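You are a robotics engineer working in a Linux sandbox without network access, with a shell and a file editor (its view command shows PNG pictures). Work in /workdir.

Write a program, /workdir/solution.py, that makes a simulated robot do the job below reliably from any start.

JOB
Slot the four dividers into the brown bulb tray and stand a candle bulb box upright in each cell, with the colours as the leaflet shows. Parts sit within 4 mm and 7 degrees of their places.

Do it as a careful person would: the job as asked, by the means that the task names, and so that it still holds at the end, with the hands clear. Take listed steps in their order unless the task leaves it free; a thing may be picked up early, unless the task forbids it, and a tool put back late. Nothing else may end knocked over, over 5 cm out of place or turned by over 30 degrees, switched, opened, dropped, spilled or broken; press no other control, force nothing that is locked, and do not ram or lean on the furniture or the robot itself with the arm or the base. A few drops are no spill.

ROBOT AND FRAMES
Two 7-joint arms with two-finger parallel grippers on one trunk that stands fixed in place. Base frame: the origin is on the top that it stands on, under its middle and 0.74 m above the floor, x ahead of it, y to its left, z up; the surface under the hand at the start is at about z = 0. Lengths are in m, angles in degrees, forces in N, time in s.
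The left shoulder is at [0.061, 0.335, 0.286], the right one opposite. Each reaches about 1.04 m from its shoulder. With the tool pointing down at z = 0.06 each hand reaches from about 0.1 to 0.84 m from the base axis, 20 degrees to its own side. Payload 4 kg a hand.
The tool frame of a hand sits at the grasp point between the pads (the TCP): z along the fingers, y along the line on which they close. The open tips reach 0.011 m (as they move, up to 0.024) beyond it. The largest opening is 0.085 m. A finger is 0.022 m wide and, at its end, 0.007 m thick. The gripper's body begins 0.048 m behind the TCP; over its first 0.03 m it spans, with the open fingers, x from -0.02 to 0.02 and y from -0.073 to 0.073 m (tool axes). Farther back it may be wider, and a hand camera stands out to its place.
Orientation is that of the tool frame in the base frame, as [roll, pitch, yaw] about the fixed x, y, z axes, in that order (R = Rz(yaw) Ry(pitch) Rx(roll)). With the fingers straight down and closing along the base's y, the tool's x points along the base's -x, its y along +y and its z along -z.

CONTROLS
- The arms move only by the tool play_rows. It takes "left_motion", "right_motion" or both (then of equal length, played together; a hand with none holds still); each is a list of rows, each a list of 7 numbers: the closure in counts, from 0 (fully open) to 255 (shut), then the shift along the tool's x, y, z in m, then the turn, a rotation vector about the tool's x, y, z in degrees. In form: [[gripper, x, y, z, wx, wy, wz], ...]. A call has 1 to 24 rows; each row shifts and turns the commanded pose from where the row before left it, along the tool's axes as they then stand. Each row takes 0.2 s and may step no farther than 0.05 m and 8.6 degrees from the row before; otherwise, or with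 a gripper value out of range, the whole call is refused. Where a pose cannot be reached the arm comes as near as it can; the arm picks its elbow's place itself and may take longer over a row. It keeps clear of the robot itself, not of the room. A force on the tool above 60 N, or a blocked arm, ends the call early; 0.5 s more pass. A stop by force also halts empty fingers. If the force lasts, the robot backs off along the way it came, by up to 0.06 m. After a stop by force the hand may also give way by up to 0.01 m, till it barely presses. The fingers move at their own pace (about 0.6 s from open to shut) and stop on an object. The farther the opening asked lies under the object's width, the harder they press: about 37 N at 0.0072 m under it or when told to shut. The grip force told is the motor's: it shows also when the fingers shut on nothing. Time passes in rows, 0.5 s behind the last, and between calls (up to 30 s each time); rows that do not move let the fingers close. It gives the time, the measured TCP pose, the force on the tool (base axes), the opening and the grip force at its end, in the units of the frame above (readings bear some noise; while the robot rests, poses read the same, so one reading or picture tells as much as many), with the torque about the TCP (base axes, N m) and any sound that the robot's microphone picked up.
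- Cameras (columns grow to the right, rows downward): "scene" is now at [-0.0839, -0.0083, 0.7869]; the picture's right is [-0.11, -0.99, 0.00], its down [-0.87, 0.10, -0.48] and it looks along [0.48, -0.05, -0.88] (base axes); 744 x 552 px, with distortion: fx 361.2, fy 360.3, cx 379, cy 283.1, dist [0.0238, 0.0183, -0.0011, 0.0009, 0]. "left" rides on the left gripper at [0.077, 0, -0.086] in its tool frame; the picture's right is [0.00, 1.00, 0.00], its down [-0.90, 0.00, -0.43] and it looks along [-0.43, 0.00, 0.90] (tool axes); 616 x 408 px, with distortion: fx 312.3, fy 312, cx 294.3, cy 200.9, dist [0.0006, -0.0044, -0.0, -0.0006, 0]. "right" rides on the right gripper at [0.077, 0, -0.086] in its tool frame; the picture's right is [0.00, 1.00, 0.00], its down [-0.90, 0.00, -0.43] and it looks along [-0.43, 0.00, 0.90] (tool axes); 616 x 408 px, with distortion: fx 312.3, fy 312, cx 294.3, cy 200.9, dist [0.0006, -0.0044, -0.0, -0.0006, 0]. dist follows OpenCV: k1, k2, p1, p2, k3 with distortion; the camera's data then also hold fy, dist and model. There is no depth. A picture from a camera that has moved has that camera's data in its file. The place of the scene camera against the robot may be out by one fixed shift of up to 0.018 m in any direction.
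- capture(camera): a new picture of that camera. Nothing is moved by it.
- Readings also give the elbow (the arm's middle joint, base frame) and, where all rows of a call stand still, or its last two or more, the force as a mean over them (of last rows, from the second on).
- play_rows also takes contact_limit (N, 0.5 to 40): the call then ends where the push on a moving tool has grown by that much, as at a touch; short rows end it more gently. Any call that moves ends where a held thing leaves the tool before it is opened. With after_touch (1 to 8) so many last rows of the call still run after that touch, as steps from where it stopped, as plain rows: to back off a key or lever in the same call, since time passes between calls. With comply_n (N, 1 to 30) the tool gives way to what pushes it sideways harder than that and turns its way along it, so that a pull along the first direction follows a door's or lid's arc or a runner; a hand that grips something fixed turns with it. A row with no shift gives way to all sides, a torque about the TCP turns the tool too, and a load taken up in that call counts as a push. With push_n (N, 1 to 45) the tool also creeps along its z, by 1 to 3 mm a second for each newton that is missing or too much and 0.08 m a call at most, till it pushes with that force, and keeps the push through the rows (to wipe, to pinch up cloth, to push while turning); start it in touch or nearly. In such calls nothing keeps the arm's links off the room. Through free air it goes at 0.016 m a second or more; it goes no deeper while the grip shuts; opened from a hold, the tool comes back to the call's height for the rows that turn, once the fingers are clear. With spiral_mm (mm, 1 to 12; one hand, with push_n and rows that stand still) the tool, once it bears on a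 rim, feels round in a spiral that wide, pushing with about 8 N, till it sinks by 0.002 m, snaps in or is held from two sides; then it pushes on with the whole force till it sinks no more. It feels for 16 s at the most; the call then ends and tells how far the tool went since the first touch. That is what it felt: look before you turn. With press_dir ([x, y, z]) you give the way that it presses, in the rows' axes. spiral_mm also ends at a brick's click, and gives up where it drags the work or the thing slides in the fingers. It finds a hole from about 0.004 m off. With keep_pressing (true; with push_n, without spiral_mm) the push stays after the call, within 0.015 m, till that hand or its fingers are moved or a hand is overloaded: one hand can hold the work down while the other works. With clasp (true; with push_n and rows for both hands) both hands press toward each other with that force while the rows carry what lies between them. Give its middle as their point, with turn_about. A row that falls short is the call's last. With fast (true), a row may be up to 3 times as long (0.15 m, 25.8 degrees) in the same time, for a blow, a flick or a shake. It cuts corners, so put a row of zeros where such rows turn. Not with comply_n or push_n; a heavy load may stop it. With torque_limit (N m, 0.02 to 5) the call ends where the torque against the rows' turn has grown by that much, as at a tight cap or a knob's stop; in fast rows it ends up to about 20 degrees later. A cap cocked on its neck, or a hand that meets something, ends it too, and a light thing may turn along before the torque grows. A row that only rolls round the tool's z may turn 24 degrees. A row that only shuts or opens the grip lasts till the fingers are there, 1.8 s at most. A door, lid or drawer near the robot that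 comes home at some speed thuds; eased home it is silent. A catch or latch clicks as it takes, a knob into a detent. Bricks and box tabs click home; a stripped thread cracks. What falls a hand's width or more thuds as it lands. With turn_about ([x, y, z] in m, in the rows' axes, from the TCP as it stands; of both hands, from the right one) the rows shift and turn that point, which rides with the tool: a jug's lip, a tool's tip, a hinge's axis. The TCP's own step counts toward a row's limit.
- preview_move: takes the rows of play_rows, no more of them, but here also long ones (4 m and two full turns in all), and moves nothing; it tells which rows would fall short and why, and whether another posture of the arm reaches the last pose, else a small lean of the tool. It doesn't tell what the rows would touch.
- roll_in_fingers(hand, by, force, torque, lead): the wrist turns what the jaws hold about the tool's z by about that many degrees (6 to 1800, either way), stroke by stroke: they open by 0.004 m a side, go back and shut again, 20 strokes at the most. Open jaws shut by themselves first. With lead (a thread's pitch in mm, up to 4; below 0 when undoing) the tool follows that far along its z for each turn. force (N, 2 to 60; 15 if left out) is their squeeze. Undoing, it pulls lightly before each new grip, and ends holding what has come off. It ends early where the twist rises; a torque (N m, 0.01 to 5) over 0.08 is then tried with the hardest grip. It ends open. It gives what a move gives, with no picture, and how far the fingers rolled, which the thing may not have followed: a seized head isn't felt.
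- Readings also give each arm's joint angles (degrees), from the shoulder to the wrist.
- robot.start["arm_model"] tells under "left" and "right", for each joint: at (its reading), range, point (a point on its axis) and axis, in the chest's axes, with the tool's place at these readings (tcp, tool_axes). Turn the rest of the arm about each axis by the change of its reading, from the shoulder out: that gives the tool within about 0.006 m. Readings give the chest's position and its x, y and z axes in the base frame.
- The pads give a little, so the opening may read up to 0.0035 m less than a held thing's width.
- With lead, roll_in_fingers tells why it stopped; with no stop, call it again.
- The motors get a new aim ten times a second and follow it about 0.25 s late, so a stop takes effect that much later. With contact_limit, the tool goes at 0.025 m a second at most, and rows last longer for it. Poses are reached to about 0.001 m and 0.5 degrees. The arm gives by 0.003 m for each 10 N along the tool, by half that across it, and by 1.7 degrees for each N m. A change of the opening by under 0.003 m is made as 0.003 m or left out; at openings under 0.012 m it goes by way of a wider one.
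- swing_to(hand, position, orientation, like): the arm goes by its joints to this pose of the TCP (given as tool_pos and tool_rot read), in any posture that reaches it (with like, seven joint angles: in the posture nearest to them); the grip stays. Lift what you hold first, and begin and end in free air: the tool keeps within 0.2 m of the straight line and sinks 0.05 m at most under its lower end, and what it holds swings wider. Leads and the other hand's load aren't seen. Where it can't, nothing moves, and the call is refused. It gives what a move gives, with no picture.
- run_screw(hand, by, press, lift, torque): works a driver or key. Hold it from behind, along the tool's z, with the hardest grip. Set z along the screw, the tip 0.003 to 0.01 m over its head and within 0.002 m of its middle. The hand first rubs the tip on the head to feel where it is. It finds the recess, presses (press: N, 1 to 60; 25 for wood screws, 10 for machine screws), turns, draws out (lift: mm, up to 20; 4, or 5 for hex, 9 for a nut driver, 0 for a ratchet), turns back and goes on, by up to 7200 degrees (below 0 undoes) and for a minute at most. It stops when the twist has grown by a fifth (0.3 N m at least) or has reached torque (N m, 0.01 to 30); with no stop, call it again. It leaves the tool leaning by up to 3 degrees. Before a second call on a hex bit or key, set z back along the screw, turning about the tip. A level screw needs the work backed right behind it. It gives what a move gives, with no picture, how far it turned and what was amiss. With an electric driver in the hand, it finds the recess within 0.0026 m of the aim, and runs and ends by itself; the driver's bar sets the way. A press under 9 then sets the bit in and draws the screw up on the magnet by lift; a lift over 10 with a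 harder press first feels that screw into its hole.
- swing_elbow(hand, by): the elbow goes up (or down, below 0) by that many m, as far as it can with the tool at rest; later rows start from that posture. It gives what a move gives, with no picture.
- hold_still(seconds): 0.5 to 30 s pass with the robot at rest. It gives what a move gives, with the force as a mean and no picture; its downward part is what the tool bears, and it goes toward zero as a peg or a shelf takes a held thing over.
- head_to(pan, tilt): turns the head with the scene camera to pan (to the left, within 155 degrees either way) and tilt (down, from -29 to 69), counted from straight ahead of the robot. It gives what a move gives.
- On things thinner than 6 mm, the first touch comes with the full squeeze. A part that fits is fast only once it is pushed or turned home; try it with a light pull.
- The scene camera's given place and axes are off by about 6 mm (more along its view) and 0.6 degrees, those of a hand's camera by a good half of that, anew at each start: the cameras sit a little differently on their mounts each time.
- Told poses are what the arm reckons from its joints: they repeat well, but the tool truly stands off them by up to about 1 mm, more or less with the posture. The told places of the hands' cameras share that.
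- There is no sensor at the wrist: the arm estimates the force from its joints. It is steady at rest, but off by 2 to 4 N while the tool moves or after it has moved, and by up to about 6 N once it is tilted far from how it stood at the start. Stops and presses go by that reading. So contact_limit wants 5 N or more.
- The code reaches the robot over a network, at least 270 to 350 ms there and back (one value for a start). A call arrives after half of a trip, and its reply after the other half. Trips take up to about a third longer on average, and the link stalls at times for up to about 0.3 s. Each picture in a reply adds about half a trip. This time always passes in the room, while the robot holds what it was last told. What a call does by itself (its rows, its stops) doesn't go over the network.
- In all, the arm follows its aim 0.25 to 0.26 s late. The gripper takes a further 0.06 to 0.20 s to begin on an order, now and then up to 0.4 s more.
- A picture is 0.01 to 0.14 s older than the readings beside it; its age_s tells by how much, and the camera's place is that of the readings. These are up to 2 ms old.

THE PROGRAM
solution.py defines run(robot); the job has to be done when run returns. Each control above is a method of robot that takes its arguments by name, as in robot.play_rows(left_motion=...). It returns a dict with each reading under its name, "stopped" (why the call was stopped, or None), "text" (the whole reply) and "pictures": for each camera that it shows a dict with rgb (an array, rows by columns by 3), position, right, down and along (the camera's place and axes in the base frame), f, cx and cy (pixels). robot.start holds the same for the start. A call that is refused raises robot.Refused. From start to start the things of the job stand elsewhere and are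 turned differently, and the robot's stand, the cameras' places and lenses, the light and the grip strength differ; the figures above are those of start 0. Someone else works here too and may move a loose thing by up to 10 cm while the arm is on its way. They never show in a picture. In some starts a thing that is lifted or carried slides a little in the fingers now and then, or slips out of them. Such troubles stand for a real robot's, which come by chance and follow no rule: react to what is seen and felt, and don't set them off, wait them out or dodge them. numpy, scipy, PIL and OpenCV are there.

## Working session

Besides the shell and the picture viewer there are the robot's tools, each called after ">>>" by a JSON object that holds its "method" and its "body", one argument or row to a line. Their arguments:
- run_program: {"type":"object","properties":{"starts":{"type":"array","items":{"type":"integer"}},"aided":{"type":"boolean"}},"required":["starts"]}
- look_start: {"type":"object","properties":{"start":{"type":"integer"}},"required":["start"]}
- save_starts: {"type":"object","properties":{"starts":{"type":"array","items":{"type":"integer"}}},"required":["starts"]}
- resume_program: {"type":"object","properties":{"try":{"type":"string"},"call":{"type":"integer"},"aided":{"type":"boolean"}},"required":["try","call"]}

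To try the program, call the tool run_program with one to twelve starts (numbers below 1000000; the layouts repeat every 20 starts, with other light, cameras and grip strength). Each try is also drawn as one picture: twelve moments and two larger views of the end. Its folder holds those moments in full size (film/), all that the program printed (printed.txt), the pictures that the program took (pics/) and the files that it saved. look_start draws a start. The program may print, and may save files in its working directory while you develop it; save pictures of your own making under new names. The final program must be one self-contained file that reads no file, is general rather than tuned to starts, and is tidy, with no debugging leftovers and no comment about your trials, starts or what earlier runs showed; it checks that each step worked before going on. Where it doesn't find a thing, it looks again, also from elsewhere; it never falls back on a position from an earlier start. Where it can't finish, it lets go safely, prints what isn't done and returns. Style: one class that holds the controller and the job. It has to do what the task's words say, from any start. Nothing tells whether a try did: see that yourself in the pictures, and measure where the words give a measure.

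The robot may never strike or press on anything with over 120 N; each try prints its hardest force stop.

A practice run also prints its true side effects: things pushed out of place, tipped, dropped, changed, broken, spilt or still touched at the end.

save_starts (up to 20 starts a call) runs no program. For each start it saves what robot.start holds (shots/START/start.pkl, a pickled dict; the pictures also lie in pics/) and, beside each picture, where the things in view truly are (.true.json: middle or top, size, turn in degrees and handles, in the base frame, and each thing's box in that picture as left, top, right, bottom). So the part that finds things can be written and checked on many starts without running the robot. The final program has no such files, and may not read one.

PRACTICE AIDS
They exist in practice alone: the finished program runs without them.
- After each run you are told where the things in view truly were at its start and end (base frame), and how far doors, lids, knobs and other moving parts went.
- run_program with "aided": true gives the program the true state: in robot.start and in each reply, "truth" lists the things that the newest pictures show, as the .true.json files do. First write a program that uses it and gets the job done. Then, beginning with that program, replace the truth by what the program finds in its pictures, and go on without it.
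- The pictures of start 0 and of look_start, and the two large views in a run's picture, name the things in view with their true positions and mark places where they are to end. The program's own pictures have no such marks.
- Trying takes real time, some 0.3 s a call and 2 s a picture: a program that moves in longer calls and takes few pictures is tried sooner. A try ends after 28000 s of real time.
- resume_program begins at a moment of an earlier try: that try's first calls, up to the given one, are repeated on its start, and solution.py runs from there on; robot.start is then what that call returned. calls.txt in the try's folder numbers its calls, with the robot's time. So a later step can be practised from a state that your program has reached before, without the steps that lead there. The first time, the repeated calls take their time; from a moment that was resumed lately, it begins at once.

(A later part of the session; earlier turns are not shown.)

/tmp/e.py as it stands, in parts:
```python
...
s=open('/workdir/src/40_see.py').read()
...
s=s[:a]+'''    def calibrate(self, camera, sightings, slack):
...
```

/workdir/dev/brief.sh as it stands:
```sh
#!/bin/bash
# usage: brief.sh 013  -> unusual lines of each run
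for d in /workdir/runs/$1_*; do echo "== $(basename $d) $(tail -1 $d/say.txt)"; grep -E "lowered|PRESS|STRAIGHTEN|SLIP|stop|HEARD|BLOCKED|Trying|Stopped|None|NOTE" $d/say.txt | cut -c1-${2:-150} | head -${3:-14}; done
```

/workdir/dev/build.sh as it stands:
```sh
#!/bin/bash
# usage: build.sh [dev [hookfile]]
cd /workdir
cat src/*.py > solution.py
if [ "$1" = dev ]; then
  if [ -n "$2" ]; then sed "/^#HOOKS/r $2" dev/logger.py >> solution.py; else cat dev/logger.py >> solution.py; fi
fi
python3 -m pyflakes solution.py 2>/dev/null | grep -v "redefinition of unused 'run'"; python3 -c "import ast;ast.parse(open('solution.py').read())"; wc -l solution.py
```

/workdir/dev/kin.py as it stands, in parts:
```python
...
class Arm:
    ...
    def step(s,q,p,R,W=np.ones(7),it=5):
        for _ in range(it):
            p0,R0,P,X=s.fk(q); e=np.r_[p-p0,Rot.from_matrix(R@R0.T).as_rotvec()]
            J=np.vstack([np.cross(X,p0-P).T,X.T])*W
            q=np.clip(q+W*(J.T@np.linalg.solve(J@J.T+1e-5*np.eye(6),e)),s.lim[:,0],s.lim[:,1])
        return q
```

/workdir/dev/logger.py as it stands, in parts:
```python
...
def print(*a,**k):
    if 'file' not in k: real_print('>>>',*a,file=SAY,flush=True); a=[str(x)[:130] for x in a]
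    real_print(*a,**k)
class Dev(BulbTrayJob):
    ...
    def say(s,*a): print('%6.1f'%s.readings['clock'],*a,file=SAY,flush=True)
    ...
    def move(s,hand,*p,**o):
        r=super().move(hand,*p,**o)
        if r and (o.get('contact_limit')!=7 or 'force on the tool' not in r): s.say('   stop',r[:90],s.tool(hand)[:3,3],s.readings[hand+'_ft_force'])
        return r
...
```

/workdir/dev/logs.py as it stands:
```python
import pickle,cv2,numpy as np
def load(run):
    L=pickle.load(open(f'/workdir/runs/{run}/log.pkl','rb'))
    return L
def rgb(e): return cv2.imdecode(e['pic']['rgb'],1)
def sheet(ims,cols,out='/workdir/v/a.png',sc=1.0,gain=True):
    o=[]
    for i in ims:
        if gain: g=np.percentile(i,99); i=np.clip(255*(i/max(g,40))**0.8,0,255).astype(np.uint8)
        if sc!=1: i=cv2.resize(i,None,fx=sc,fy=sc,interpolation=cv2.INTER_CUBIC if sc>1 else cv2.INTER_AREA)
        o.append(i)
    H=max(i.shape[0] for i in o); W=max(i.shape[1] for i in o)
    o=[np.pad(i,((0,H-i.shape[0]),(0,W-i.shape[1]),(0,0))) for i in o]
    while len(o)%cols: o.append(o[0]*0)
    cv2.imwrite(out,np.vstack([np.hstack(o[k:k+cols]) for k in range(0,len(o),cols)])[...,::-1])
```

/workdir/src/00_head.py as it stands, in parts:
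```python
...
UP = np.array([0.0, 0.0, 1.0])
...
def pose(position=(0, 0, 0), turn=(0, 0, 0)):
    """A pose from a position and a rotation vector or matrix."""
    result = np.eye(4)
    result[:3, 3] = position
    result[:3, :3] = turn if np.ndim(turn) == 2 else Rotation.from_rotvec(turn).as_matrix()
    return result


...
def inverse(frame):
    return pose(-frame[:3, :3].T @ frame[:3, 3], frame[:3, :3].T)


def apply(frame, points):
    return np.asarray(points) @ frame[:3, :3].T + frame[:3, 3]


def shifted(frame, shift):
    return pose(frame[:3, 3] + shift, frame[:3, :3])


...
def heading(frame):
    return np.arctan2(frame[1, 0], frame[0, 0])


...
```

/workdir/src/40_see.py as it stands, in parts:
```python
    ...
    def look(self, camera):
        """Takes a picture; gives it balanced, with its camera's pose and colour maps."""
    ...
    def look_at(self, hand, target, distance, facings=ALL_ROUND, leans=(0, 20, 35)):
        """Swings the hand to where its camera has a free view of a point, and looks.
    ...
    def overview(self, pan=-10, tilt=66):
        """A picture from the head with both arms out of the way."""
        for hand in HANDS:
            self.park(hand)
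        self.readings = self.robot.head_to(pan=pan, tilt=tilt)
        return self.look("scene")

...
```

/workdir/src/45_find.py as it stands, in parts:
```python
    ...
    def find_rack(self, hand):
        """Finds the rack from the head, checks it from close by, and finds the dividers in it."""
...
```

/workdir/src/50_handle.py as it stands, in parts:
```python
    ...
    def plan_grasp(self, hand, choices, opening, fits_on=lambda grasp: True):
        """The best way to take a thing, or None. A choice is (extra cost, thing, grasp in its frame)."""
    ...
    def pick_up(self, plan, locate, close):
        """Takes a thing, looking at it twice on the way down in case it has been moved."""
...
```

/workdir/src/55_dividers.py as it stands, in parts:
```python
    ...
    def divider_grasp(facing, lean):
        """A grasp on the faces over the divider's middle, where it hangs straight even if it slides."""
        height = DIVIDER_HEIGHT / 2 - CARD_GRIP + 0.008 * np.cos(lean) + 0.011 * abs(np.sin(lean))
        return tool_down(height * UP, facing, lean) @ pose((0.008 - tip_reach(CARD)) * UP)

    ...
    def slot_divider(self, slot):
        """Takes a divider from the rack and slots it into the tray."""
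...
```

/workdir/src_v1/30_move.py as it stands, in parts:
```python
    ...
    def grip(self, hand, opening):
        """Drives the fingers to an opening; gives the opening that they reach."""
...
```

>>> {"method": "run_program", "body": {
  "starts": [23,27,24,25,26,30,31,34,35,37],
  "aided": true
}}

```text
start 23: the program ran to its end; ended at 747 s after 327 calls; force stops 0; side effects: none; picture: runs/013_start23/film.png
truly, at the start (base frame, m): long divider middle [0.353, 0.133, 0.039], turned -74.0 degrees; short divider middle [0.238, 0.101, 0.039], turned -74.0 degrees; short divider middle [0.276, 0.112, 0.039], turned -74.0 degrees; short divider middle [0.315, 0.122, 0.039], turned -74.0 degrees; green candle bulb box middle [0.262, -0.434, 0.05], turned -112.0 degrees; blue candle bulb box middle [0.498, -0.466, 0.05], turned -145.0 degrees; blue candle bulb box middle [0.244, -0.506, 0.05], turned -96.0 degrees; orange candle bulb box middle [0.38, -0.438, 0.05], turned -129.0 degrees; orange candle bulb box middle [0.372, -0.352, 0.05], turned -54.0 degrees; blue candle bulb box middle [0.391, -0.569, 0.05], turned 0.0 degrees; blue candle bulb box middle [0.229, -0.236, 0.05], turned 105.0 degrees; green candle bulb box middle [0.448, -0.381, 0.05], turned 176.0 degrees; bulb tray leaflet middle [0.579, -0.037, 0.133], turned -91.0 degrees; brown bulb tray middle [0.34, -0.105, 0.04], turned -90.0 degrees; divider rack middle [0.295, 0.117, 0.013], turned -74.0 degrees
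truly, at the end (base frame, m): long divider middle [0.339, -0.105, 0.042], turned -90.0 degrees; short divider middle [0.339, -0.149, 0.042], turned -2.0 degrees; short divider middle [0.34, -0.062, 0.042], turned 0.0 degrees; short divider middle [0.34, -0.105, 0.042], turned -180.0 degrees; green candle bulb box middle [0.318, -0.17, 0.063], turned 0.0 degrees; blue candle bulb box middle [0.36, -0.083, 0.063], turned -180.0 degrees; blue candle bulb box middle [0.319, -0.085, 0.063], turned 0.0 degrees; orange candle bulb box middle [0.36, -0.171, 0.063], turned -90.0 degrees; orange candle bulb box middle [0.319, -0.039, 0.063], turned 0.0 degrees; blue candle bulb box middle [0.361, -0.129, 0.063], turned 87.0 degrees; blue candle bulb box middle [0.318, -0.127, 0.063], turned 90.0 degrees; green candle bulb box middle [0.36, -0.039, 0.063], turned -90.0 degrees; blue tape roll middle [0.262, 0.385, 0.024], turned -90.0 degrees; black thumb nut middle [0.357, 0.381, 0.008], turned -90.0 degrees; black thumb nut middle [0.357, 0.448, 0.008], turned -90.0 degrees; tape hub middle [0.258, 0.505, 0.02], turned -90.0 degrees
Trying again: the blue box does not go into its cell
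Done: the dividers and the boxes are in the tray.
cpu 35 pictures 80 clock 746.9

start 27: the program ran to its end; ended at 706 s after 307 calls; force stops 0; side effects: none; picture: runs/013_start27/film.png
truly, at the start (base frame, m): long divider middle [0.381, 0.182, 0.039], turned -68.0 degrees; short divider middle [0.27, 0.136, 0.039], turned -68.0 degrees; short divider middle [0.307, 0.151, 0.039], turned -68.0 degrees; short divider middle [0.344, 0.166, 0.039], turned -68.0 degrees; green candle bulb box middle [0.42, -0.291, 0.05], turned 36.0 degrees; blue candle bulb box middle [0.25, -0.274, 0.05], turned -15.0 degrees; blue candle bulb box middle [0.172, -0.078, 0.05], turned 85.0 degrees; orange candle bulb box middle [0.458, -0.053, 0.05], turned 111.0 degrees; orange candle bulb box middle [0.412, -0.401, 0.05], turned -167.0 degrees; blue candle bulb box middle [0.341, -0.32, 0.05], turned -55.0 degrees; blue candle bulb box middle [0.391, -0.52, 0.05], turned 6.0 degrees; divider rack middle [0.325, 0.159, 0.013], turned -68.0 degrees; grip shell middle [0.465, 0.374, 0.009], turned 0.0 degrees; bulb tray leaflet middle [0.608, -0.07, 0.133], turned -88.0 degrees; black thumb nut middle [0.357, 0.381, 0.008], turned -90.0 degrees; brown bulb tray middle [0.34, -0.105, 0.04], turned -90.0 degrees
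truly, at the end (base frame, m): long divider middle [0.34, -0.105, 0.042], turned -90.0 degrees; short divider middle [0.339, -0.148, 0.042], turned 0.0 degrees; short divider middle [0.339, -0.061, 0.042], turned 0.0 degrees; short divider middle [0.339, -0.104, 0.042], turned -180.0 degrees; green candle bulb box middle [0.36, -0.039, 0.063], turned 90.0 degrees; blue candle bulb box middle [0.319, -0.127, 0.063], turned 0.0 degrees; blue candle bulb box middle [0.36, -0.126, 0.063], turned 0.0 degrees; orange candle bulb box middle [0.362, -0.17, 0.063], turned 90.0 degrees; orange candle bulb box middle [0.319, -0.039, 0.063], turned -89.0 degrees; blue candle bulb box middle [0.318, -0.082, 0.063], turned 0.0 degrees; blue candle bulb box middle [0.36, -0.082, 0.063], turned 90.0 degrees; green candle bulb box middle [0.318, -0.17, 0.063], turned 1.0 degrees; blue tape roll middle [0.262, 0.385, 0.024], turned -90.0 degrees; black thumb nut middle [0.357, 0.381, 0.008], turned -90.0 degrees; black thumb nut middle [0.357, 0.448, 0.008], turned -90.0 degrees; grip shell middle [0.465, 0.374, 0.009], turned 0.0 degrees
Trying again: the right hand did not get there (stopped in row 3 (right hand): the force on the tool changed by as much as was ask
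Done: the dividers and the boxes are in the tray.
cpu 37 pictures 76 clock 705.4

start 24: the program ran to its end; ended at 642 s after 287 calls; force stops 0; side effects: none; picture: runs/013_start24/film.png
truly, at the start (base frame, m): long divider middle [0.283, 0.263, 0.039], turned -87.0 degrees; short divider middle [0.163, 0.256, 0.039], turned -87.0 degrees; short divider middle [0.203, 0.259, 0.039], turned -87.0 degrees; short divider middle [0.243, 0.261, 0.039], turned -87.0 degrees; blue candle bulb box middle [0.304, -0.226, 0.05], turned -99.0 degrees; blue candle bulb box middle [0.233, -0.032, 0.05], turned -33.0 degrees; orange candle bulb box middle [0.22, -0.174, 0.05], turned 173.0 degrees; orange candle bulb box middle [0.508, -0.235, 0.05], turned -34.0 degrees; blue candle bulb box middle [0.375, -0.286, 0.05], turned 132.0 degrees; blue candle bulb box middle [0.398, -0.367, 0.05], turned -144.0 degrees; green candle bulb box middle [0.442, -0.056, 0.05], turned -84.0 degrees; bulb tray leaflet middle [0.601, 0.029, 0.133], turned -87.0 degrees; brown bulb tray middle [0.34, -0.005, 0.04], turned -90.0 degrees; divider rack middle [0.223, 0.26, 0.013], turned -87.0 degrees; grip shell middle [0.465, 0.474, 0.009], turned 0.0 degrees; black thumb nut middle [0.357, 0.481, 0.008], turned -90.0 degrees
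truly, at the end (base frame, m): long divider middle [0.34, -0.006, 0.042], turned -90.0 degrees; short divider middle [0.34, -0.049, 0.042], turned 0.0 degrees; short divider middle [0.34, 0.038, 0.042], turned 0.0 degrees; short divider middle [0.34, -0.005, 0.042], turned 179.0 degrees; green candle bulb box middle [0.318, -0.071, 0.063], turned 90.0 degrees; blue candle bulb box middle [0.36, -0.028, 0.063], turned 0.0 degrees; blue candle bulb box middle [0.318, -0.026, 0.063], turned 0.0 degrees; orange candle bulb box middle [0.318, 0.06, 0.063], turned -180.0 degrees; orange candle bulb box middle [0.36, -0.071, 0.063], turned -90.0 degrees; blue candle bulb box middle [0.36, 0.015, 0.063], turned 90.0 degrees; blue candle bulb box middle [0.318, 0.016, 0.063], turned -90.0 degrees; green candle bulb box middle [0.36, 0.06, 0.063], turned 0.0 degrees; blue tape roll middle [0.262, 0.485, 0.024], turned -90.0 degrees; black thumb nut middle [0.357, 0.481, 0.008], turned -90.0 degrees; divider rack middle [0.223, 0.26, 0.013], turned -87.0 degrees; grip shell middle [0.465, 0.474, 0.009], turned 0.0 degrees
Done: the dividers and the boxes are in the tray.
cpu 32 pictures 71 clock 641.8

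start 25: the program ran to its end; ended at 659 s after 293 calls; force stops 0; side effects: none; picture: runs/013_start25/film.png
truly, at the start (base frame, m): long divider middle [0.278, 0.146, 0.039], turned -72.0 degrees; short divider middle [0.164, 0.109, 0.039], turned -72.0 degrees; short divider middle [0.202, 0.122, 0.039], turned -72.0 degrees; short divider middle [0.24, 0.134, 0.039], turned -72.0 degrees; green candle bulb box middle [0.146, -0.116, 0.05], turned -93.0 degrees; blue candle bulb box middle [0.289, -0.299, 0.05], turned 113.0 degrees; blue candle bulb box middle [0.189, -0.19, 0.05], turned 36.0 degrees; orange candle bulb box middle [0.232, -0.037, 0.05], turned 5.0 degrees; orange candle bulb box middle [0.44, -0.417, 0.05], turned 24.0 degrees; blue candle bulb box middle [0.426, -0.207, 0.05], turned -66.0 degrees; blue candle bulb box middle [0.291, -0.213, 0.05], turned -54.0 degrees; bulb tray leaflet middle [0.608, -0.092, 0.133], turned -87.0 degrees; divider rack middle [0.221, 0.128, 0.013], turned -72.0 degrees; brown bulb tray middle [0.34, -0.055, 0.04], turned -90.0 degrees; grip shell middle [0.465, 0.424, 0.009], turned 0.0 degrees; black thumb nut middle [0.357, 0.431, 0.008], turned -90.0 degrees
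truly, at the end (base frame, m): long divider middle [0.339, -0.056, 0.042], turned -90.0 degrees; short divider middle [0.339, -0.099, 0.042], turned 0.0 degrees; short divider middle [0.34, -0.011, 0.042], turned 0.0 degrees; short divider middle [0.339, -0.055, 0.042], turned 0.0 degrees; green candle bulb box middle [0.361, 0.01, 0.063], turned -90.0 degrees; blue candle bulb box middle [0.318, -0.033, 0.063], turned -180.0 degrees; blue candle bulb box middle [0.318, -0.077, 0.063], turned -1.0 degrees; orange candle bulb box middle [0.319, 0.011, 0.063], turned 0.0 degrees; orange candle bulb box middle [0.36, -0.121, 0.063], turned 90.0 degrees; blue candle bulb box middle [0.36, -0.077, 0.063], turned -90.0 degrees; blue candle bulb box middle [0.36, -0.034, 0.063], turned -91.0 degrees; green candle bulb box middle [0.318, -0.121, 0.063], turned 0.0 degrees; blue tape roll middle [0.262, 0.435, 0.024], turned -90.0 degrees; black thumb nut middle [0.357, 0.431, 0.008], turned -90.0 degrees; black thumb nut middle [0.357, 0.498, 0.008], turned -90.0 degrees; grip shell middle [0.465, 0.424, 0.009], turned 0.0 degrees
Done: the dividers and the boxes are in the tray.
cpu 35 pictures 74 clock 658.8

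start 26: the program ran to its end; ended at 644 s after 277 calls; force stops 0; side effects: none; picture: runs/013_start26/film.png
truly, at the start (base frame, m): long divider middle [0.362, 0.216, 0.039], turned -58.0 degrees; short divider middle [0.26, 0.153, 0.039], turned -58.0 degrees; short divider middle [0.294, 0.174, 0.039], turned -58.0 degrees; short divider middle [0.328, 0.195, 0.039], turned -58.0 degrees; green candle bulb box middle [0.307, -0.329, 0.05], turned 2.0 degrees; blue candle bulb box middle [0.503, -0.266, 0.05], turned 35.0 degrees; blue candle bulb box middle [0.183, -0.39, 0.05], turned 4.0 degrees; orange candle bulb box middle [0.388, -0.202, 0.05], turned -10.0 degrees; orange candle bulb box middle [0.294, -0.498, 0.05], turned -59.0 degrees; blue candle bulb box middle [0.511, -0.344, 0.05], turned 58.0 degrees; blue candle bulb box middle [0.185, -0.115, 0.05], turned -66.0 degrees; green candle bulb box middle [0.187, 0.013, 0.05], turned 173.0 degrees; bulb tray leaflet middle [0.608, -0.011, 0.133], turned -91.0 degrees; brown bulb tray middle [0.34, -0.055, 0.04], turned -90.0 degrees; divider rack middle [0.311, 0.185, 0.013], turned -58.0 degrees
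truly, at the end (base frame, m): long divider middle [0.339, -0.055, 0.042], turned -90.0 degrees; short divider middle [0.34, -0.099, 0.042], turned 0.0 degrees; short divider middle [0.34, -0.011, 0.042], turned 0.0 degrees; short divider middle [0.34, -0.056, 0.042], turned -1.0 degrees; green candle bulb box middle [0.318, -0.122, 0.063], turned 0.0 degrees; blue candle bulb box middle [0.318, -0.035, 0.063], turned 180.0 degrees; blue candle bulb box middle [0.317, -0.077, 0.063], turned 90.0 degrees; orange candle bulb box middle [0.318, 0.011, 0.063], turned 0.0 degrees; orange candle bulb box middle [0.36, -0.121, 0.063], turned 90.0 degrees; blue candle bulb box middle [0.36, -0.034, 0.063], turned 90.0 degrees; blue candle bulb box middle [0.36, -0.077, 0.063], turned -90.0 degrees; green candle bulb box middle [0.36, 0.011, 0.063], turned 180.0 degrees; blue tape roll middle [0.262, 0.435, 0.024], turned -90.0 degrees; black thumb nut middle [0.357, 0.431, 0.008], turned -90.0 degrees; black thumb nut middle [0.357, 0.498, 0.008], turned -90.0 degrees; grip shell middle [0.465, 0.424, 0.009], turned 0.0 degrees
Done: the dividers and the boxes are in the tray.
cpu 32 pictures 71 clock 644.1

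start 30: the program ran to its end; ended at 693 s after 304 calls; force stops 0; side effects: none; picture: runs/013_start30/film.png
truly, at the start (base frame, m): long divider middle [0.318, 0.326, 0.039], turned -108.0 degrees; short divider middle [0.204, 0.363, 0.039], turned -108.0 degrees; short divider middle [0.242, 0.351, 0.039], turned -108.0 degrees; short divider middle [0.28, 0.339, 0.039], turned -108.0 degrees; green candle bulb box middle [0.389, -0.259, 0.05], turned -29.0 degrees; blue candle bulb box middle [0.085, -0.079, 0.05], turned 89.0 degrees; blue candle bulb box middle [0.122, 0.02, 0.05], turned 14.0 degrees; orange candle bulb box middle [0.401, -0.109, 0.05], turned -140.0 degrees; orange candle bulb box middle [0.241, -0.256, 0.05], turned -3.0 degrees; blue candle bulb box middle [0.455, -0.255, 0.05], turned 102.0 degrees; blue candle bulb box middle [0.319, -0.189, 0.05], turned 67.0 degrees; green candle bulb box middle [0.218, -0.001, 0.05], turned -94.0 degrees; bulb tray leaflet middle [0.561, 0.155, 0.133], turned -91.0 degrees; brown bulb tray middle [0.34, 0.095, 0.04], turned -90.0 degrees; grip shell middle [0.465, 0.574, 0.009], turned 0.0 degrees; divider rack middle [0.261, 0.345, 0.013], turned -108.0 degrees
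truly, at the end (base frame, m): long divider middle [0.34, 0.095, 0.042], turned -90.0 degrees; short divider middle [0.339, 0.051, 0.042], turned 180.0 degrees; short divider middle [0.339, 0.139, 0.042], turned -180.0 degrees; short divider middle [0.339, 0.095, 0.042], turned 179.0 degrees; green candle bulb box middle [0.36, 0.162, 0.063], turned 0.0 degrees; blue candle bulb box middle [0.318, 0.073, 0.063], turned 90.0 degrees; blue candle bulb box middle [0.318, 0.117, 0.063], turned 0.0 degrees; orange candle bulb box middle [0.361, 0.029, 0.063], turned -90.0 degrees; orange candle bulb box middle [0.318, 0.161, 0.063], turned 0.0 degrees; blue candle bulb box middle [0.36, 0.116, 0.063], turned -180.0 degrees; blue candle bulb box middle [0.36, 0.073, 0.063], turned 0.0 degrees; green candle bulb box middle [0.319, 0.029, 0.063], turned -90.0 degrees; divider rack middle [0.261, 0.345, 0.013], turned -108.0 degrees; blue tape roll middle [0.262, 0.585, 0.024], turned -90.0 degrees; black thumb nut middle [0.357, 0.581, 0.008], turned -90.0 degrees; bulb tray leaflet middle [0.561, 0.155, 0.133], turned -91.0 degrees
Trying again: the long part slipped out of the fingers
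Done: the dividers and the boxes are in the tray.
cpu 37 pictures 77 clock 692.7

start 31: the program ran to its end; ended at 642 s after 282 calls; force stops 0; side effects: none; picture: runs/013_start31/film.png
truly, at the start (base frame, m): long divider middle [0.341, 0.297, 0.039], turned -74.0 degrees; short divider middle [0.226, 0.263, 0.039], turned -74.0 degrees; short divider middle [0.264, 0.275, 0.039], turned -74.0 degrees; short divider middle [0.303, 0.286, 0.039], turned -74.0 degrees; green candle bulb box middle [0.41, -0.188, 0.05], turned -84.0 degrees; blue candle bulb box middle [0.486, -0.283, 0.05], turned -172.0 degrees; blue candle bulb box middle [0.309, -0.292, 0.05], turned 178.0 degrees; orange candle bulb box middle [0.102, -0.249, 0.05], turned 16.0 degrees; orange candle bulb box middle [0.178, 0.052, 0.05], turned 133.0 degrees; blue candle bulb box middle [0.304, -0.38, 0.05], turned 26.0 degrees; blue candle bulb box middle [0.184, -0.073, 0.05], turned -6.0 degrees; green candle bulb box middle [0.246, -0.483, 0.05], turned 7.0 degrees; bulb tray leaflet middle [0.566, -0.02, 0.133], turned -85.0 degrees; brown bulb tray middle [0.34, -0.005, 0.04], turned -90.0 degrees; divider rack middle [0.283, 0.28, 0.013], turned -74.0 degrees; grip shell middle [0.465, 0.474, 0.009], turned 0.0 degrees
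truly, at the end (base frame, m): long divider middle [0.34, -0.004, 0.042], turned -90.0 degrees; short divider middle [0.339, -0.048, 0.042], turned 0.0 degrees; short divider middle [0.34, 0.039, 0.042], turned 0.0 degrees; short divider middle [0.339, -0.005, 0.042], turned 180.0 degrees; green candle bulb box middle [0.36, 0.061, 0.063], turned -90.0 degrees; blue candle bulb box middle [0.319, -0.027, 0.063], turned -90.0 degrees; blue candle bulb box middle [0.36, 0.017, 0.063], turned 180.0 degrees; orange candle bulb box middle [0.319, 0.062, 0.063], turned 0.0 degrees; orange candle bulb box middle [0.36, -0.071, 0.063], turned 90.0 degrees; blue candle bulb box middle [0.319, 0.017, 0.063], turned 90.0 degrees; blue candle bulb box middle [0.36, -0.027, 0.063], turned 0.0 degrees; green candle bulb box middle [0.318, -0.07, 0.063], turned 91.0 degrees; blue tape roll middle [0.262, 0.485, 0.024], turned -90.0 degrees; divider rack middle [0.283, 0.28, 0.013], turned -74.0 degrees; black thumb nut middle [0.357, 0.481, 0.008], turned -90.0 degrees; grip shell middle [0.465, 0.474, 0.009], turned 0.0 degrees
Done: the dividers and the boxes are in the tray.
cpu 31 pictures 71 clock 641.6

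start 34: the program ran to its end; ended at 691 s after 307 calls; force stops 0; side effects: none; picture: runs/013_start34/film.png
truly, at the start (base frame, m): long divider middle [0.3, 0.242, 0.039], turned -82.0 degrees; short divider middle [0.181, 0.226, 0.039], turned -82.0 degrees; short divider middle [0.221, 0.231, 0.039], turned -82.0 degrees; short divider middle [0.261, 0.237, 0.039], turned -82.0 degrees; green candle bulb box middle [0.267, -0.281, 0.05], turned 156.0 degrees; blue candle bulb box middle [0.428, -0.205, 0.05], turned -110.0 degrees; blue candle bulb box middle [0.17, 0.095, 0.05], turned -30.0 degrees; orange candle bulb box middle [0.164, -0.115, 0.05], turned 156.0 degrees; orange candle bulb box middle [0.205, -0.39, 0.05], turned 124.0 degrees; blue candle bulb box middle [0.213, -0.193, 0.05], turned 10.0 degrees; blue candle bulb box middle [0.591, -0.319, 0.05], turned -1.0 degrees; green candle bulb box middle [0.462, -0.072, 0.05], turned 172.0 degrees; grip shell middle [0.465, 0.474, 0.009], turned 0.0 degrees; brown bulb tray middle [0.34, -0.005, 0.04], turned -90.0 degrees; black thumb nut middle [0.357, 0.481, 0.008], turned -90.0 degrees; bulb tray leaflet middle [0.622, -0.016, 0.133], turned -91.0 degrees
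truly, at the end (base frame, m): long divider middle [0.339, -0.004, 0.042], turned -90.0 degrees; short divider middle [0.34, -0.049, 0.042], turned -179.0 degrees; short divider middle [0.34, 0.039, 0.042], turned -1.0 degrees; short divider middle [0.34, -0.005, 0.042], turned -180.0 degrees; green candle bulb box middle [0.318, -0.071, 0.063], turned -180.0 degrees; blue candle bulb box middle [0.36, -0.026, 0.063], turned -90.0 degrees; blue candle bulb box middle [0.361, 0.017, 0.063], turned -91.0 degrees; orange candle bulb box middle [0.36, -0.07, 0.063], turned 90.0 degrees; orange candle bulb box middle [0.318, 0.062, 0.063], turned 179.0 degrees; blue candle bulb box middle [0.317, -0.028, 0.063], turned 0.0 degrees; blue candle bulb box middle [0.318, 0.017, 0.063], turned 90.0 degrees; green candle bulb box middle [0.361, 0.061, 0.063], turned -90.0 degrees; blue tape roll middle [0.262, 0.485, 0.024], turned -90.0 degrees; black thumb nut middle [0.357, 0.481, 0.008], turned -90.0 degrees; divider rack middle [0.241, 0.234, 0.013], turned -82.0 degrees; grip shell middle [0.465, 0.474, 0.009], turned 0.0 degrees
Done: the dividers and the boxes are in the tray.
cpu 37 pictures 77 clock 690.6

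start 35: the program ran to its end; ended at 656 s after 293 calls; force stops 0; side effects: none; picture: runs/013_start35/film.png
truly, at the start (base frame, m): long divider middle [0.494, 0.216, 0.039], turned -79.0 degrees; short divider middle [0.377, 0.192, 0.039], turned -79.0 degrees; short divider middle [0.416, 0.2, 0.039], turned -79.0 degrees; short divider middle [0.455, 0.208, 0.039], turned -79.0 degrees; green candle bulb box middle [0.304, -0.236, 0.05], turned 137.0 degrees; blue candle bulb box middle [0.326, -0.485, 0.05], turned -46.0 degrees; blue candle bulb box middle [0.361, -0.306, 0.05], turned -140.0 degrees; orange candle bulb box middle [0.221, 0.008, 0.05], turned 35.0 degrees; orange candle bulb box middle [0.151, -0.257, 0.05], turned 119.0 degrees; blue candle bulb box middle [0.412, -0.4, 0.05], turned -105.0 degrees; blue candle bulb box middle [0.382, -0.235, 0.05], turned -13.0 degrees; green candle bulb box middle [0.194, -0.362, 0.05], turned -27.0 degrees; bulb tray leaflet middle [0.603, -0.118, 0.133], turned -87.0 degrees; brown bulb tray middle [0.34, -0.055, 0.04], turned -90.0 degrees; divider rack middle [0.435, 0.204, 0.013], turned -79.0 degrees
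truly, at the end (base frame, m): long divider middle [0.339, -0.054, 0.042], turned -90.0 degrees; short divider middle [0.339, -0.055, 0.042], turned 180.0 degrees; short divider middle [0.339, -0.099, 0.042], turned 180.0 degrees; short divider middle [0.34, -0.012, 0.042], turned 180.0 degrees; green candle bulb box middle [0.36, 0.01, 0.063], turned 90.0 degrees; blue candle bulb box middle [0.36, -0.034, 0.063], turned 0.0 degrees; blue candle bulb box middle [0.318, -0.077, 0.063], turned -90.0 degrees; orange candle bulb box middle [0.36, -0.121, 0.063], turned 0.0 degrees; orange candle bulb box middle [0.319, 0.01, 0.063], turned 88.0 degrees; blue candle bulb box middle [0.36, -0.077, 0.063], turned 0.0 degrees; blue candle bulb box middle [0.317, -0.034, 0.063], turned 90.0 degrees; green candle bulb box middle [0.318, -0.122, 0.063], turned -90.0 degrees; blue tape roll middle [0.262, 0.435, 0.024], turned -90.0 degrees; black thumb nut middle [0.357, 0.431, 0.008], turned -90.0 degrees; black thumb nut middle [0.357, 0.498, 0.008], turned -90.0 degrees; grip shell middle [0.465, 0.424, 0.009], turned 0.0 degrees
Done: the dividers and the boxes are in the tray.
cpu 34 pictures 74 clock 655.9

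start 37: the program ran to its end; ended at 688 s after 314 calls; force stops 0; side effects: none; picture: runs/013_start37/film.png
truly, at the start (base frame, m): long divider middle [0.42, 0.186, 0.039], turned -76.0 degrees; short divider middle [0.304, 0.157, 0.039], turned -76.0 degrees; short divider middle [0.343, 0.166, 0.039], turned -76.0 degrees; short divider middle [0.381, 0.176, 0.039], turned -76.0 degrees; green candle bulb box middle [0.376, -0.473, 0.05], turned -136.0 degrees; blue candle bulb box middle [0.139, -0.391, 0.05], turned 21.0 degrees; blue candle bulb box middle [0.269, -0.279, 0.05], turned 99.0 degrees; orange candle bulb box middle [0.367, -0.266, 0.05], turned -17.0 degrees; orange candle bulb box middle [0.128, -0.158, 0.05], turned -166.0 degrees; blue candle bulb box middle [0.591, -0.351, 0.05], turned 19.0 degrees; blue candle bulb box middle [0.455, -0.074, 0.05], turned -104.0 degrees; green candle bulb box middle [0.421, -0.396, 0.05], turned 178.0 degrees; bulb tray leaflet middle [0.602, -0.087, 0.133], turned -91.0 degrees; brown bulb tray middle [0.34, -0.105, 0.04], turned -90.0 degrees; divider rack middle [0.362, 0.171, 0.013], turned -76.0 degrees
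truly, at the end (base frame, m): long divider middle [0.34, -0.105, 0.042], turned -90.0 degrees; short divider middle [0.339, -0.106, 0.042], turned 180.0 degrees; short divider middle [0.339, -0.149, 0.042], turned 180.0 degrees; short divider middle [0.339, -0.062, 0.042], turned 180.0 degrees; green candle bulb box middle [0.361, -0.039, 0.063], turned -90.0 degrees; blue candle bulb box middle [0.319, -0.127, 0.063], turned -2.0 degrees; blue candle bulb box middle [0.36, -0.083, 0.063], turned 0.0 degrees; orange candle bulb box middle [0.36, -0.172, 0.063], turned 0.0 degrees; orange candle bulb box middle [0.318, -0.039, 0.063], turned -179.0 degrees; blue candle bulb box middle [0.318, -0.083, 0.063], turned 90.0 degrees; blue candle bulb box middle [0.36, -0.127, 0.063], turned -180.0 degrees; green candle bulb box middle [0.318, -0.171, 0.063], turned -89.0 degrees; blue tape roll middle [0.262, 0.385, 0.024], turned -90.0 degrees; black thumb nut middle [0.357, 0.381, 0.008], turned -90.0 degrees; black thumb nut middle [0.357, 0.448, 0.008], turned -90.0 degrees; tape hub middle [0.258, 0.505, 0.02], turned -90.0 degrees
Done: the dividers and the boxes are in the tray.
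cpu 39 pictures 77 clock 687.5
```

```bash
cd /workdir && dev/brief.sh 013 170; grep -B3 -A22 "BLOCKED" runs/013_start23/say.txt | cut -c1-150 | head -50; grep -B6 -A4 "Trying" runs/013_start27/say.txt runs/013_start30/say.txt -h | cut -c1-260
```

```text
== 013_start23 >>> cpu 35 pictures 80 clock 746.9
 491.8    stop stopped in row 12 (right hand): the force on the tool changed by as much as was asked; the [ 0.31 -0.16  0.17] [0.9, -0.4, 1.9]
 495.4    BLOCKED (-1, 1)
 610.6    stop stopped in row 14 (right hand): the force on the tool changed by as much as was asked; the [ 0.3  -0.11  0.17] [2.1, -1.6, 0.3]
 614.6    BLOCKED (-1, 1)
 621.9    stop stopped in row 13 (right hand): the force on the tool changed by as much as was asked; the [ 0.3  -0.14  0.18] [0.3, 0.8, -0.1]
 625.9    BLOCKED (-1, -1)
 630.0    BLOCKED (1, 1)
 634.0    BLOCKED (1, -1)
>>> Trying again: the blue box does not go into its cell
== 013_start24 >>> cpu 32 pictures 71 clock 641.8
== 013_start25 >>> cpu 35 pictures 74 clock 658.8
== 013_start26 >>> cpu 32 pictures 71 clock 644.1
== 013_start27 >>> cpu 37 pictures 76 clock 705.4
>>> Trying again: the right hand did not get there (stopped in row 3 (right hand): the force on the tool changed by as much as was asked; the commanded pose now lies on t
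== 013_start30 >>> cpu 37 pictures 77 clock 692.7
 152.1 SLIPPED stopped in row 5 (left hand): the held t [0.3185, 0.3257, 0.155] from [0.32 0.33 0.04]
>>> Trying again: the long part slipped out of the fingers
== 013_start31 >>> cpu 31 pictures 71 clock 641.6
== 013_start34 >>> cpu 37 pictures 77 clock 690.6
== 013_start35 >>> cpu 34 pictures 74 clock 655.9
== 013_start37 >>> cpu 39 pictures 77 clock 687.5
 484.8    hold was [ 0.9  0.5 -0.7] yaw 0.0 tilt 0.3/0 now [ 0.5  0.5 -0.4] yaw -0.2 tilt 0.6/0 # 52
 484.8    tray [-0.5 -0.8 -0. ] yaw 0.1 tilt 0.0/0 
 491.8    stop stopped in row 12 (right hand): the force on the tool changed by as much as was asked; the [ 0.31 -0.16  0.17] [0.9, -0.4, 1.9]
 495.4    BLOCKED (-1, 1)
 495.4    hold was [-1.1  0.2  3.3] yaw 0.4 tilt 0.7/1 now [-0.8 -0.1 -0.3] yaw 0.2 tilt 0.6/1 # 53
 495.4    tray [-0.8 -0.8 -0. ] yaw 0.1 tilt 0.0/0 
 511.1    check (1, 0) 1.1 [ 0.3 -0.8 -0. ] yaw 0.1 tilt 0.0/0 # 54
 529.1  pick right blue [ 0.24 -0.51] lean 0 gap 0.074 [-0.1  0.2  0. ] yaw -0.2 tilt 0.0/0 F 11.0 # 56
 535.8    hold was [-0.2  0.2 -0.1] yaw 0.2 tilt 0.2/0 now [-0.6  0.4  0.3] yaw 0.1 tilt 0.4/0 # 57
 535.8    tray [ 0.6  1.3 -0. ] yaw 0.1 tilt 0.0/0 
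 551.6    check (1, 2) 1.3 [-0.4 -0.7 -0. ] yaw 0.1 tilt 0.0/0 # 58
 572.8  pick right blue [ 0.23 -0.24] lean 12 gap 0.050 [ 0.6  0.2 -0.1] yaw 0.1 tilt 0.0/0 F 11.2 # 60
 576.2    hold was [-0.8  0.7 -0.2] yaw 0.0 tilt 0.4/0 now [-0.1  0.9 -0.3] yaw 0.1 tilt 0.3/0 # 61
 599.5  pick right blue [ 0.18 -0.02] lean 0 gap 0.066 [ 0.2 -0.4  0. ] yaw 0.2 tilt 0.0/0 F 11.1 # 63
 603.4    hold was [-0.2  0.2  0.3] yaw -0.0 tilt 0.1/0 now [-0.2  0.3 -0. ] yaw -0.1 tilt 0.3/0 # 64
 603.4    tray [ 1.3  0.9 -0. ] yaw -0.1 tilt 0.0/0 
 610.6    stop stopped in row 14 (right hand): the force on the tool changed by as much as was asked; the [ 0.3  -0.11  0.17] [2.1, -1.6, 0.3]
 614.6    BLOCKED (-1, 1)
 614.6    hold was [ 1.8 -1.5  2.8] yaw -0.1 tilt 0.6/3 now [ 0.3  0.  -0.2] yaw -0.6 tilt 2.1/3 # 65
 614.6    tray [ 1.3  1.3 -0. ] yaw 0.0 tilt 0.0/0 
 621.9    stop stopped in row 13 (right hand): the force on the tool changed by as much as was asked; the [ 0.3  -0.14  0.18] [0.3, 0.8, -0.1]
 625.9    BLOCKED (-1, -1)
 625.9    hold was [0.9 3.8 1.7] yaw -1.0 tilt 0.3/5 now [ 0.7  3.4 -0.2] yaw -0.2 tilt 0.7/5 # 66
 625.9    tray [ 1.1  0.1 -0. ] yaw 0.0 tilt 0.0/0 
 630.0    BLOCKED (1, 1)
 630.0    hold was [-0.   3.5  0.1] yaw -0.2 tilt 0.4/4 now [-0.3  3.   0.1] yaw 0.3 tilt 0.9/4 # 67
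 630.0    tray [ 1.3 -0.  -0. ] yaw 0.1 tilt 0.0/0 
 634.0    BLOCKED (1, -1)
>>> Trying again: the blue box does not go into its cell
 638.9    hold was [-0.5  2.4 -0.3] yaw 0.9 tilt 0.1/3 now [ 0.4  1.9 -0.5] yaw 0.9 tilt 1.2/3 # 68
 672.8  pick right blue [ 0.2  -0.06] lean 0 gap 0.054 [-0.7 -0.3  0. ] yaw -0.0 tilt 0.0/0 F 11.0 # 71
 676.6    hold was [-0.2 -0.2 -0.5] yaw -0.0 tilt 0.2/0 now [-0.2  0.2 -0.7] yaw -0.1 tilt 0.4/0 # 72
 676.6    tray [ 1.   0.1 -0. ] yaw -0.0 tilt 0.0/0 
 691.5    check (1, 1) -0.4 [ 0.   0.1 -0. ] yaw -0.0 tilt 0.0/0 # 73
 707.7  pick right orange [ 0.37 -0.35] lean 0 gap 0.084 [ 0.1 -0.3 -0. ] yaw 0.4 tilt 0.0/0 F 11.0 # 75
 712.6    hold was [ 0.8  0.4 -0.1] yaw 0.0 tilt 0.3/0 now [ 0.6  0.2 -0.2] yaw -0.3 tilt 0.2/0 # 76
 712.6    tray [ 0.9  0.4 -0. ] yaw -0.0 tilt 0.0/0 
 727.4    check (1, 3) -0.0 [-1.1  0.4 -0. ] yaw -0.0 tilt 0.0/0 # 77
 741.4    check (0, 0) -0.2 [ 1.9  0.3 -0. ] yaw -0.0 tilt 0.0/0 # 79
 741.4    check (0, 1) -0.1 [ 0.9  2.3 -0. ] yaw 3.0 tilt 0.0/0 # 79
 741.4    check (0, 2) -0.1 [ 1.9  0.3 -0. ] yaw -0.0 tilt 0.0/0 # 79
 741.4    check (0, 3) -0.1 [ 1.9  0.3 -0. ] yaw -0.0 tilt 0.0/0 # 79
 741.4    check (1, 0) -0.4 [-0.1 -0.6 -0. ] yaw -0.0 tilt 0.0/0 # 79
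 741.4    check (1, 1) -0.2 [-0.1  0.4 -0. ] yaw -0.0 tilt 0.0/0 # 79
 741.4    check (1, 2) -0.2 [-1.1  2.4 -0. ] yaw -0.0 tilt 0.0/0 # 79
 741.4    check (1, 3) -0.3 [-1.1  0.4 -0. ] yaw -0.0 tilt 0.0/0 # 79
>>> Done: the dividers and the boxes are in the tray.
>>> cpu 35 pictures 80 clock 746.9
 542.8  pick right blue [ 0.34 -0.32] lean 0 gap 0.052 [-0.2  0.1  0. ] yaw -0.2 tilt 0.0/0 F 10.9 # 58
 547.5    hold was [ 0.5  0.4 -0.1] yaw 0.0 tilt 0.1/0 now [ 0.4  0.5 -0.4] yaw 0.2 tilt 0.4/0 # 59
 547.5    tray [ 0. -0. -0.] yaw 1.0 tilt 0.0/0 
 563.7    check (1, 2) -0.3 [ 0. -1. -0.] yaw -0.0 tilt 0.0/0 # 60
 580.1  pick right blue [ 0.25 -0.27] lean 12 gap 0.039 [-0.1  0.1  0. ] yaw 0.1 tilt 0.0/0 F 11.2 # 62
 583.9    hold was [0.5 0.2 0. ] yaw 0.1 tilt 0.3/1 now [0.7 0.2 0.2] yaw 0.1 tilt 0.5/1 # 63
>>> Trying again: the right hand did not get there (stopped in row 3 (right hand): the force on the tool changed by as much as was asked; the commanded pose now lies on the row's line, as far along as the tool got)
 592.8    hold was [ 0.1  0.2 -0.1] yaw 0.1 tilt 0.2/0 now [ 0.1  0.2 -0.1] yaw 0.1 tilt 0.2/0 # 64
 627.2  pick right blue [ 0.2  -0.06] lean 0 gap 0.069 [ 0.3  0.2 -0. ] yaw -0.3 tilt 0.0/0 F 11.5 # 67
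 631.2    hold was [-0.5  0.2 -0.2] yaw -0.4 tilt 0.1/0 now [-0.6  0.5 -0.2] yaw -0.2 tilt 0.2/0 # 68
 631.2    tray [ 1.5 -0.4 -0. ] yaw -0.1 tilt 0.0/0 
--
  52.3 cal right 7 tray [ 0.2  0.4 -0. ] yaw -0.4 tilt 0.0/0 mount [ 3.2 -2.  -3.8]
  52.3 pattern obbggbbo boxes 8
 118.9 cal left 7 tray [ 0.1 -0.2  0. ] yaw -0.3 tilt 0.0/0 mount [-1.   3.5  2.9]
 134.3 rack [ 0.4 -0.3  0. ] yaw -0.2 tilt 0.0/0 [('long', '[ 0.  -0.5  0. ] yaw -0.4 tilt 0.3/0'), ('short', '[ 0.  -1.1 -0. ] yaw -0.2 tilt 1.0/0'), ('short', '[ 0.4 -0.4 -0. ] yaw -0.2 tilt 0.2/0'), ('short', '[ 1.  -0.6  0. ] yaw -0.4 tilt 0.1/0')]
 152.1 SLIPPED stopped in row 5 (left hand): the held t [0.3185, 0.3257, 0.155] from [0.32 0.33 0.04]
 153.7  pick left long [0.32 0.33] lean 0 gap 0.013 [0.  0.8 0. ] yaw -0.5 tilt 0.0/0 F 33.4 # 19
>>> Trying again: the long part slipped out of the fingers
 172.1 rack [ 0.3 -0.2  0. ] yaw -0.3 tilt 0.0/0 [('long', '[ 0.1 -0.2 -0. ] yaw -0.7 tilt 0.1/1'), ('short', '[ 0.  -0.6 -0. ] yaw -0.2 tilt 0.2/0'), ('short', '[ 0.6 -0.5 -0. ] yaw -0.5 tilt 0.4/0'), ('short', '[ 1.1 -0.7 -0. ] yaw -0.7 tilt 0.4/0')]
 191.6  pick left long [0.32 0.33] lean 0 gap 0.013 [ 0.1  0.3 -0. ] yaw -0.8 tilt 0.0/1 F 36.8 # 25
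 195.6    tray [ 0.2 -1.1  0. ] yaw -0.3 tilt 0.0/0  card [-0.6 -0.3 -0.1] yaw -0.4 tilt 0.1/0
 215.4    check long divider [ 0.8 -0.5] [ 0.2 -0.1  0. ] yaw -0.3 tilt 0.0/0
```

```bash
cd /workdir && grep -l -E "left the tool|held t" runs/00*/*.txt runs/01*/say.txt 2>/dev/null; grep -h -n -E "left the tool|held t|slipp" runs/00*/printed.txt runs/00*/say.txt 2>/dev/null | cut -c1-200 | head -20; python3 - <<'E'
import sys; sys.path.insert(0,'/workdir/dev')
import logs,glob,os,numpy as np
for d in sorted(glob.glob('/workdir/runs/0*')):
    r=os.path.basename(d)
    try: L=logs.load(r)
    except Exception: continue
    seen=set()
    for k,e in enumerate(L):
        for t in e.get('truth') or []:
            if ('divider' in t['name'] or 'box' in t['name']) and t.get('tilt',0)>20 and t['centre'][2]<0.1 and t['name'] not in seen:
                seen.add(t['name']); print(r,k,e['tag'],t['name'],t['centre'],t['tilt'],t['yaw'])
E
```

```text
runs/005_start0/printed.txt
runs/008_start6/printed.txt
runs/009_start17/printed.txt
runs/009_start18/printed.txt
runs/013_start30/say.txt
133:TROUBLE the right arm stopped: stopped (right hand): the held thing left the tool; the commanded pose is now the measured one 0.8, 63.4, -52.5]
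139:stopped (right hand): the held thing left the tool; the commanded pose is now the measured one
36:STOP lift stopped in row 6 (left hand): the held thing left the tool; the commanded pose is now the measured one ([], 251.2)
39:TROUBLE stopped in row 6 (left hand): the held thing left the tool; the commanded pose is now the measured one ([], 251.2)
1:long TROUBLE stopped in row 5 (left hand): the held thing left the tool; the commanded pose is now the measured one ([], 29.9) [0.42  0.186 0.156]
2:short short short TROUBLE stopped in row 6 (left hand): the held thing left the tool; the commanded pose is now the measured one (['heard: thud'], 106.8) [0.257 0.32  0.197]Traceback (most recent call last):
  File "<stdin>", line 9, in <module>
AttributeError: 'tuple' object has no attribute 'get'
```

```bash
cd /workdir && sed -n 120,140p runs/005_start0/printed.txt | cut -c1-220; echo; sed -n 20,42p runs/008_start6/printed.txt | cut -c1-160; cat runs/009_start18/printed.txt | cut -c1-200
```

```text
    placed orange candle bulb box [0.0452 0.001  0.001 ] 90.0 0
1 2 blue [ 0.351 -0.308  0.05 ]
TROUBLE gone at hover 0
right_joint angles: [5.8, 6.6, 1.8, 122.5, -0.2, 51.0, -16.9]
right_elbow: [0.1088, -0.3299, 0.7041]
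right joints allow a turn about the tool's z of: [160.0, -200.0]
chest position: [-0.0001, 0.0, 0.2858]
chest axes: [[1.0, 0.0, 0.0], [0.0, 1.0, 0.0], [0.0, 0.0, 1.0]]
head pan, tilt: [-15.0, 62.0]
1 2 blue [ 0.268 -0.248  0.05 ]
NEW/MOVED {'name': 'blue candle bulb box', 'centre': [0.268, -0.248, 0.05], 'size': [0.038, 0.038, 0.1], 'yaw': 179.0, 'tilt': 0, 'foot_top_z': [0.0, 0.1]}
    gripped off(tool,mm) [-0.   0.2 -0. ] [0.268, -0.248, 0.05] 179.0 0 w 0.0376 4.6 t 407.7
    lifted off(tool,mm) [ 0.7 -0.6  0.7] [0.269, -0.247, 0.175] 179.0 0 w 0.0376 4.8 t 410.2
TROUBLE the right arm stopped: stopped (right hand): the held thing left the tool; the commanded pose is now the measured one 0.8, 63.4, -52.5]
right_elbow: [0.159, -0.2209, 0.68]
chest position: [-0.0001, 0.0, 0.2858]
chest axes: [[1.0, 0.0, 0.0], [0.0, 1.0, 0.0], [0.0, 0.0, 1.0]]
head pan, tilt: [-15.0, 62.0]
heard: crack, thud
stopped (right hand): the held thing left the tool; the commanded pose is now the measured one
NEW/MOVED {'name': 'blue candle bulb box', 'centre': [0.132, 0.015, 0.016], 'size': [0.038, 0.038, 0.1], 'yaw': -68.0, 'tilt': 89, 'foot_top_z': [-0.003, 0.036]}

    in off(tool,mm) [-1.1 -0.1  1.7] [0.339, -0.055, 0.043] 0.0 2 w 0.0029 25.5 t 190.3
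    release ([], 192.4)
    placed long divider [-0.001  0.     0.   ] -90.0 0
short
    gripped off(tool,mm) [-0.   0.3  0. ] [0.294, 0.174, 0.039] -58.0 0 w 0.0029 24.8 t 208.9
    lifted off(tool,mm) [0.7 0.1 0.6] [0.293, 0.175, 0.164] -58.0 0 w 0.0029 25.0 t 211.6
    carried off(tool,mm) [-0.4 -0.5 -0.2] [0.339, -0.01, 0.142] -180.0 0 w 0.0029 24.7 t 219.4
    above off(tool,mm) [0.6 0.3 0.1] [0.34, -0.01, 0.112] -180.0 6 w 0.0029 24.4 t 221.3
    enter err [0.7 0.9 0. ] (1, 0)  [-0.0002 -0.     -0.    ] [-0.4, -1.4, -0.6] ([], 227.4)
    entered off(tool,mm) [-0.5 -0.  -0. ] [0.339, -0.01, 0.075] -180.0 0 w 0.0029 25.0 t 227.4
    down stopped in row 4 [ 0.0001 -0.0003 -0.0002] [-1.3, -1.3, 0.2] ([], 230.4)
    in off(tool,mm) [-0.1 -0.2 -0.2] [0.339, -0.011, 0.042] -180.0 0 w 0.0029 24.9 t 230.4
    release ([], 232.3)
    placed short divider [0. 0. 0.] -180.0 0
short
    gripped off(tool,mm) [-0.  -0.2  0. ] [0.26, 0.153, 0.039] -58.0 0 w 0.0029 24.5 t 248.9
STOP lift stopped in row 6 (left hand): the held thing left the tool; the commanded pose is now the measured one ([], 251.2)
FALLEN {'name': 'short divider', 'centre': [0.286, 0.165, 0.028], 'size': [0.082, 0.003, 0.058], 'yaw': -58.0, 'tilt': 90, 'foot_top_z': [0.026, 0.029]}
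    lifted off(tool,mm) [ -3.1  28.3 113.8] [0.286, 0.165, 0.028] -58.0 90 w 0.0 24.1 t 251.2
TROUBLE stopped in row 6 (left hand): the held thing left the tool; the commanded pose is now the measured one ([], 251.2)
short
0 0 orange [ 0.388 -0.202  0.05 ]
    gripped off(tool,mm) [0.2 0.4 0. ] [0.387, -0.202, 0.05] -10.0 1 w 0.0371 11.0 t 286.1
long     SLIDE [ 0.1 -0.2  2.9] 0 26.5
short short short TROUBLE stopped in row 6 (left hand): the held thing left the tool; the commanded pose is now the measured one (['heard: thud'], 106.8) [0.257 0.32  0.197]
NEW {'name': 'short divider', 'centre': [0.257, 0.316, 0.039], 'size': [0.082, 0.003, 0.058], 'yaw': -118.0, 'tilt': 6, 'foot_top_z': [0.01, 0.068]} 106.8
short 0 0, 0 1, 0 2, 0 3, 0 3,     SLIDE [0.3 0.5 2.8] 0 329.2
1 0, 1 2, 1 1, 1 1, 1 3, 1 3, TROUBLE stopped in row 13 (right hand): the force on the tool changed by as much as was asked; the commanded pose now  ([], 527.4) [0.303 0.076 0.176]
```

```bash
cd /workdir && cat > dev/h_drop.py <<'E'
    def drop(s,kind,offset,rng):
        if not any(d.kind==kind for d in s.dividers): return False
        d=[d for d in s.dividers if d.kind==kind]; d=d[rng.integers(len(d))]
        plan=s.plan_grasp('left',[(abs(l)/10,d,s.divider_grasp(f,np.radians(l))) for f in (0,np.pi) for l in (0,15,-15,25,-25)],0.02)
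        s.pick_up(plan,s.locate_divider,s.grip_divider); h=rng.uniform(0.045,0.1)
        s.move('left',shifted(d.pose@plan.grasp,h*UP+offset*d.pose[:3,1])); s.load['left']=None; s.grip('left',0.014); s.move('left',shifted(s.aim['left'],0.08*UP)); s.look('left')
        T=[t for t in s.truth if 'divider' in t['name'] and 'rack' not in t['name']]
        s.say('NOTE drop',kind,'h %.3f off %.4f'%(h,offset),[(apply(inverse(s.rack),t['centre']).round(3).tolist(),t['tilt']) for t in T if t['tilt']>3])
        s.dividers+=[d]*all(t['tilt']<8 for t in T if t['centre'][2]<0.1); return any(t['tilt']>=8 for t in T)
    def survey(s):
        s.overview()
        for f,l in (((0,180),(0,15)),((90,-90),(20,10,0))):
            with contextlib.suppress(Trouble): s.look_at('left',apply(s.rack,0.03*UP),0.3,heading(s.rack)+np.radians(f),l)
        s.say('NOTE final',[(t['name'],apply(inverse(s.rack),t['centre']).round(3).tolist(),t['tilt'],round(t['yaw']-np.degrees(heading(s.rack)))) for t in s.truth if 'divider' in t['name'] and t['tilt']>3])
    def read_leaflet(s,v): s.pattern={}
    def fit_dividers(s):
        rng=np.random.default_rng(int(abs(s.tray[1,3])*1e7)); s.find_rack('left'); kind='long' if rng.random()<0.5 else 'short'
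        if kind=='short': s.slot_divider('long divider')
        for off in (0,0,0,0.0025,-0.003,0.004):
            if s.drop(kind,off*rng.choice([-1,1]),rng): break
        if kind=='short':
            for slot in ('middle divider','left divider'):
                with contextlib.suppress(Trouble): s.slot_divider(slot)
        s.survey()
    def fill_cells(s): pass
    def persist(s,step): step()
E
dev/build.sh dev dev/h_drop.py
```

```text
1653 solution.py
```

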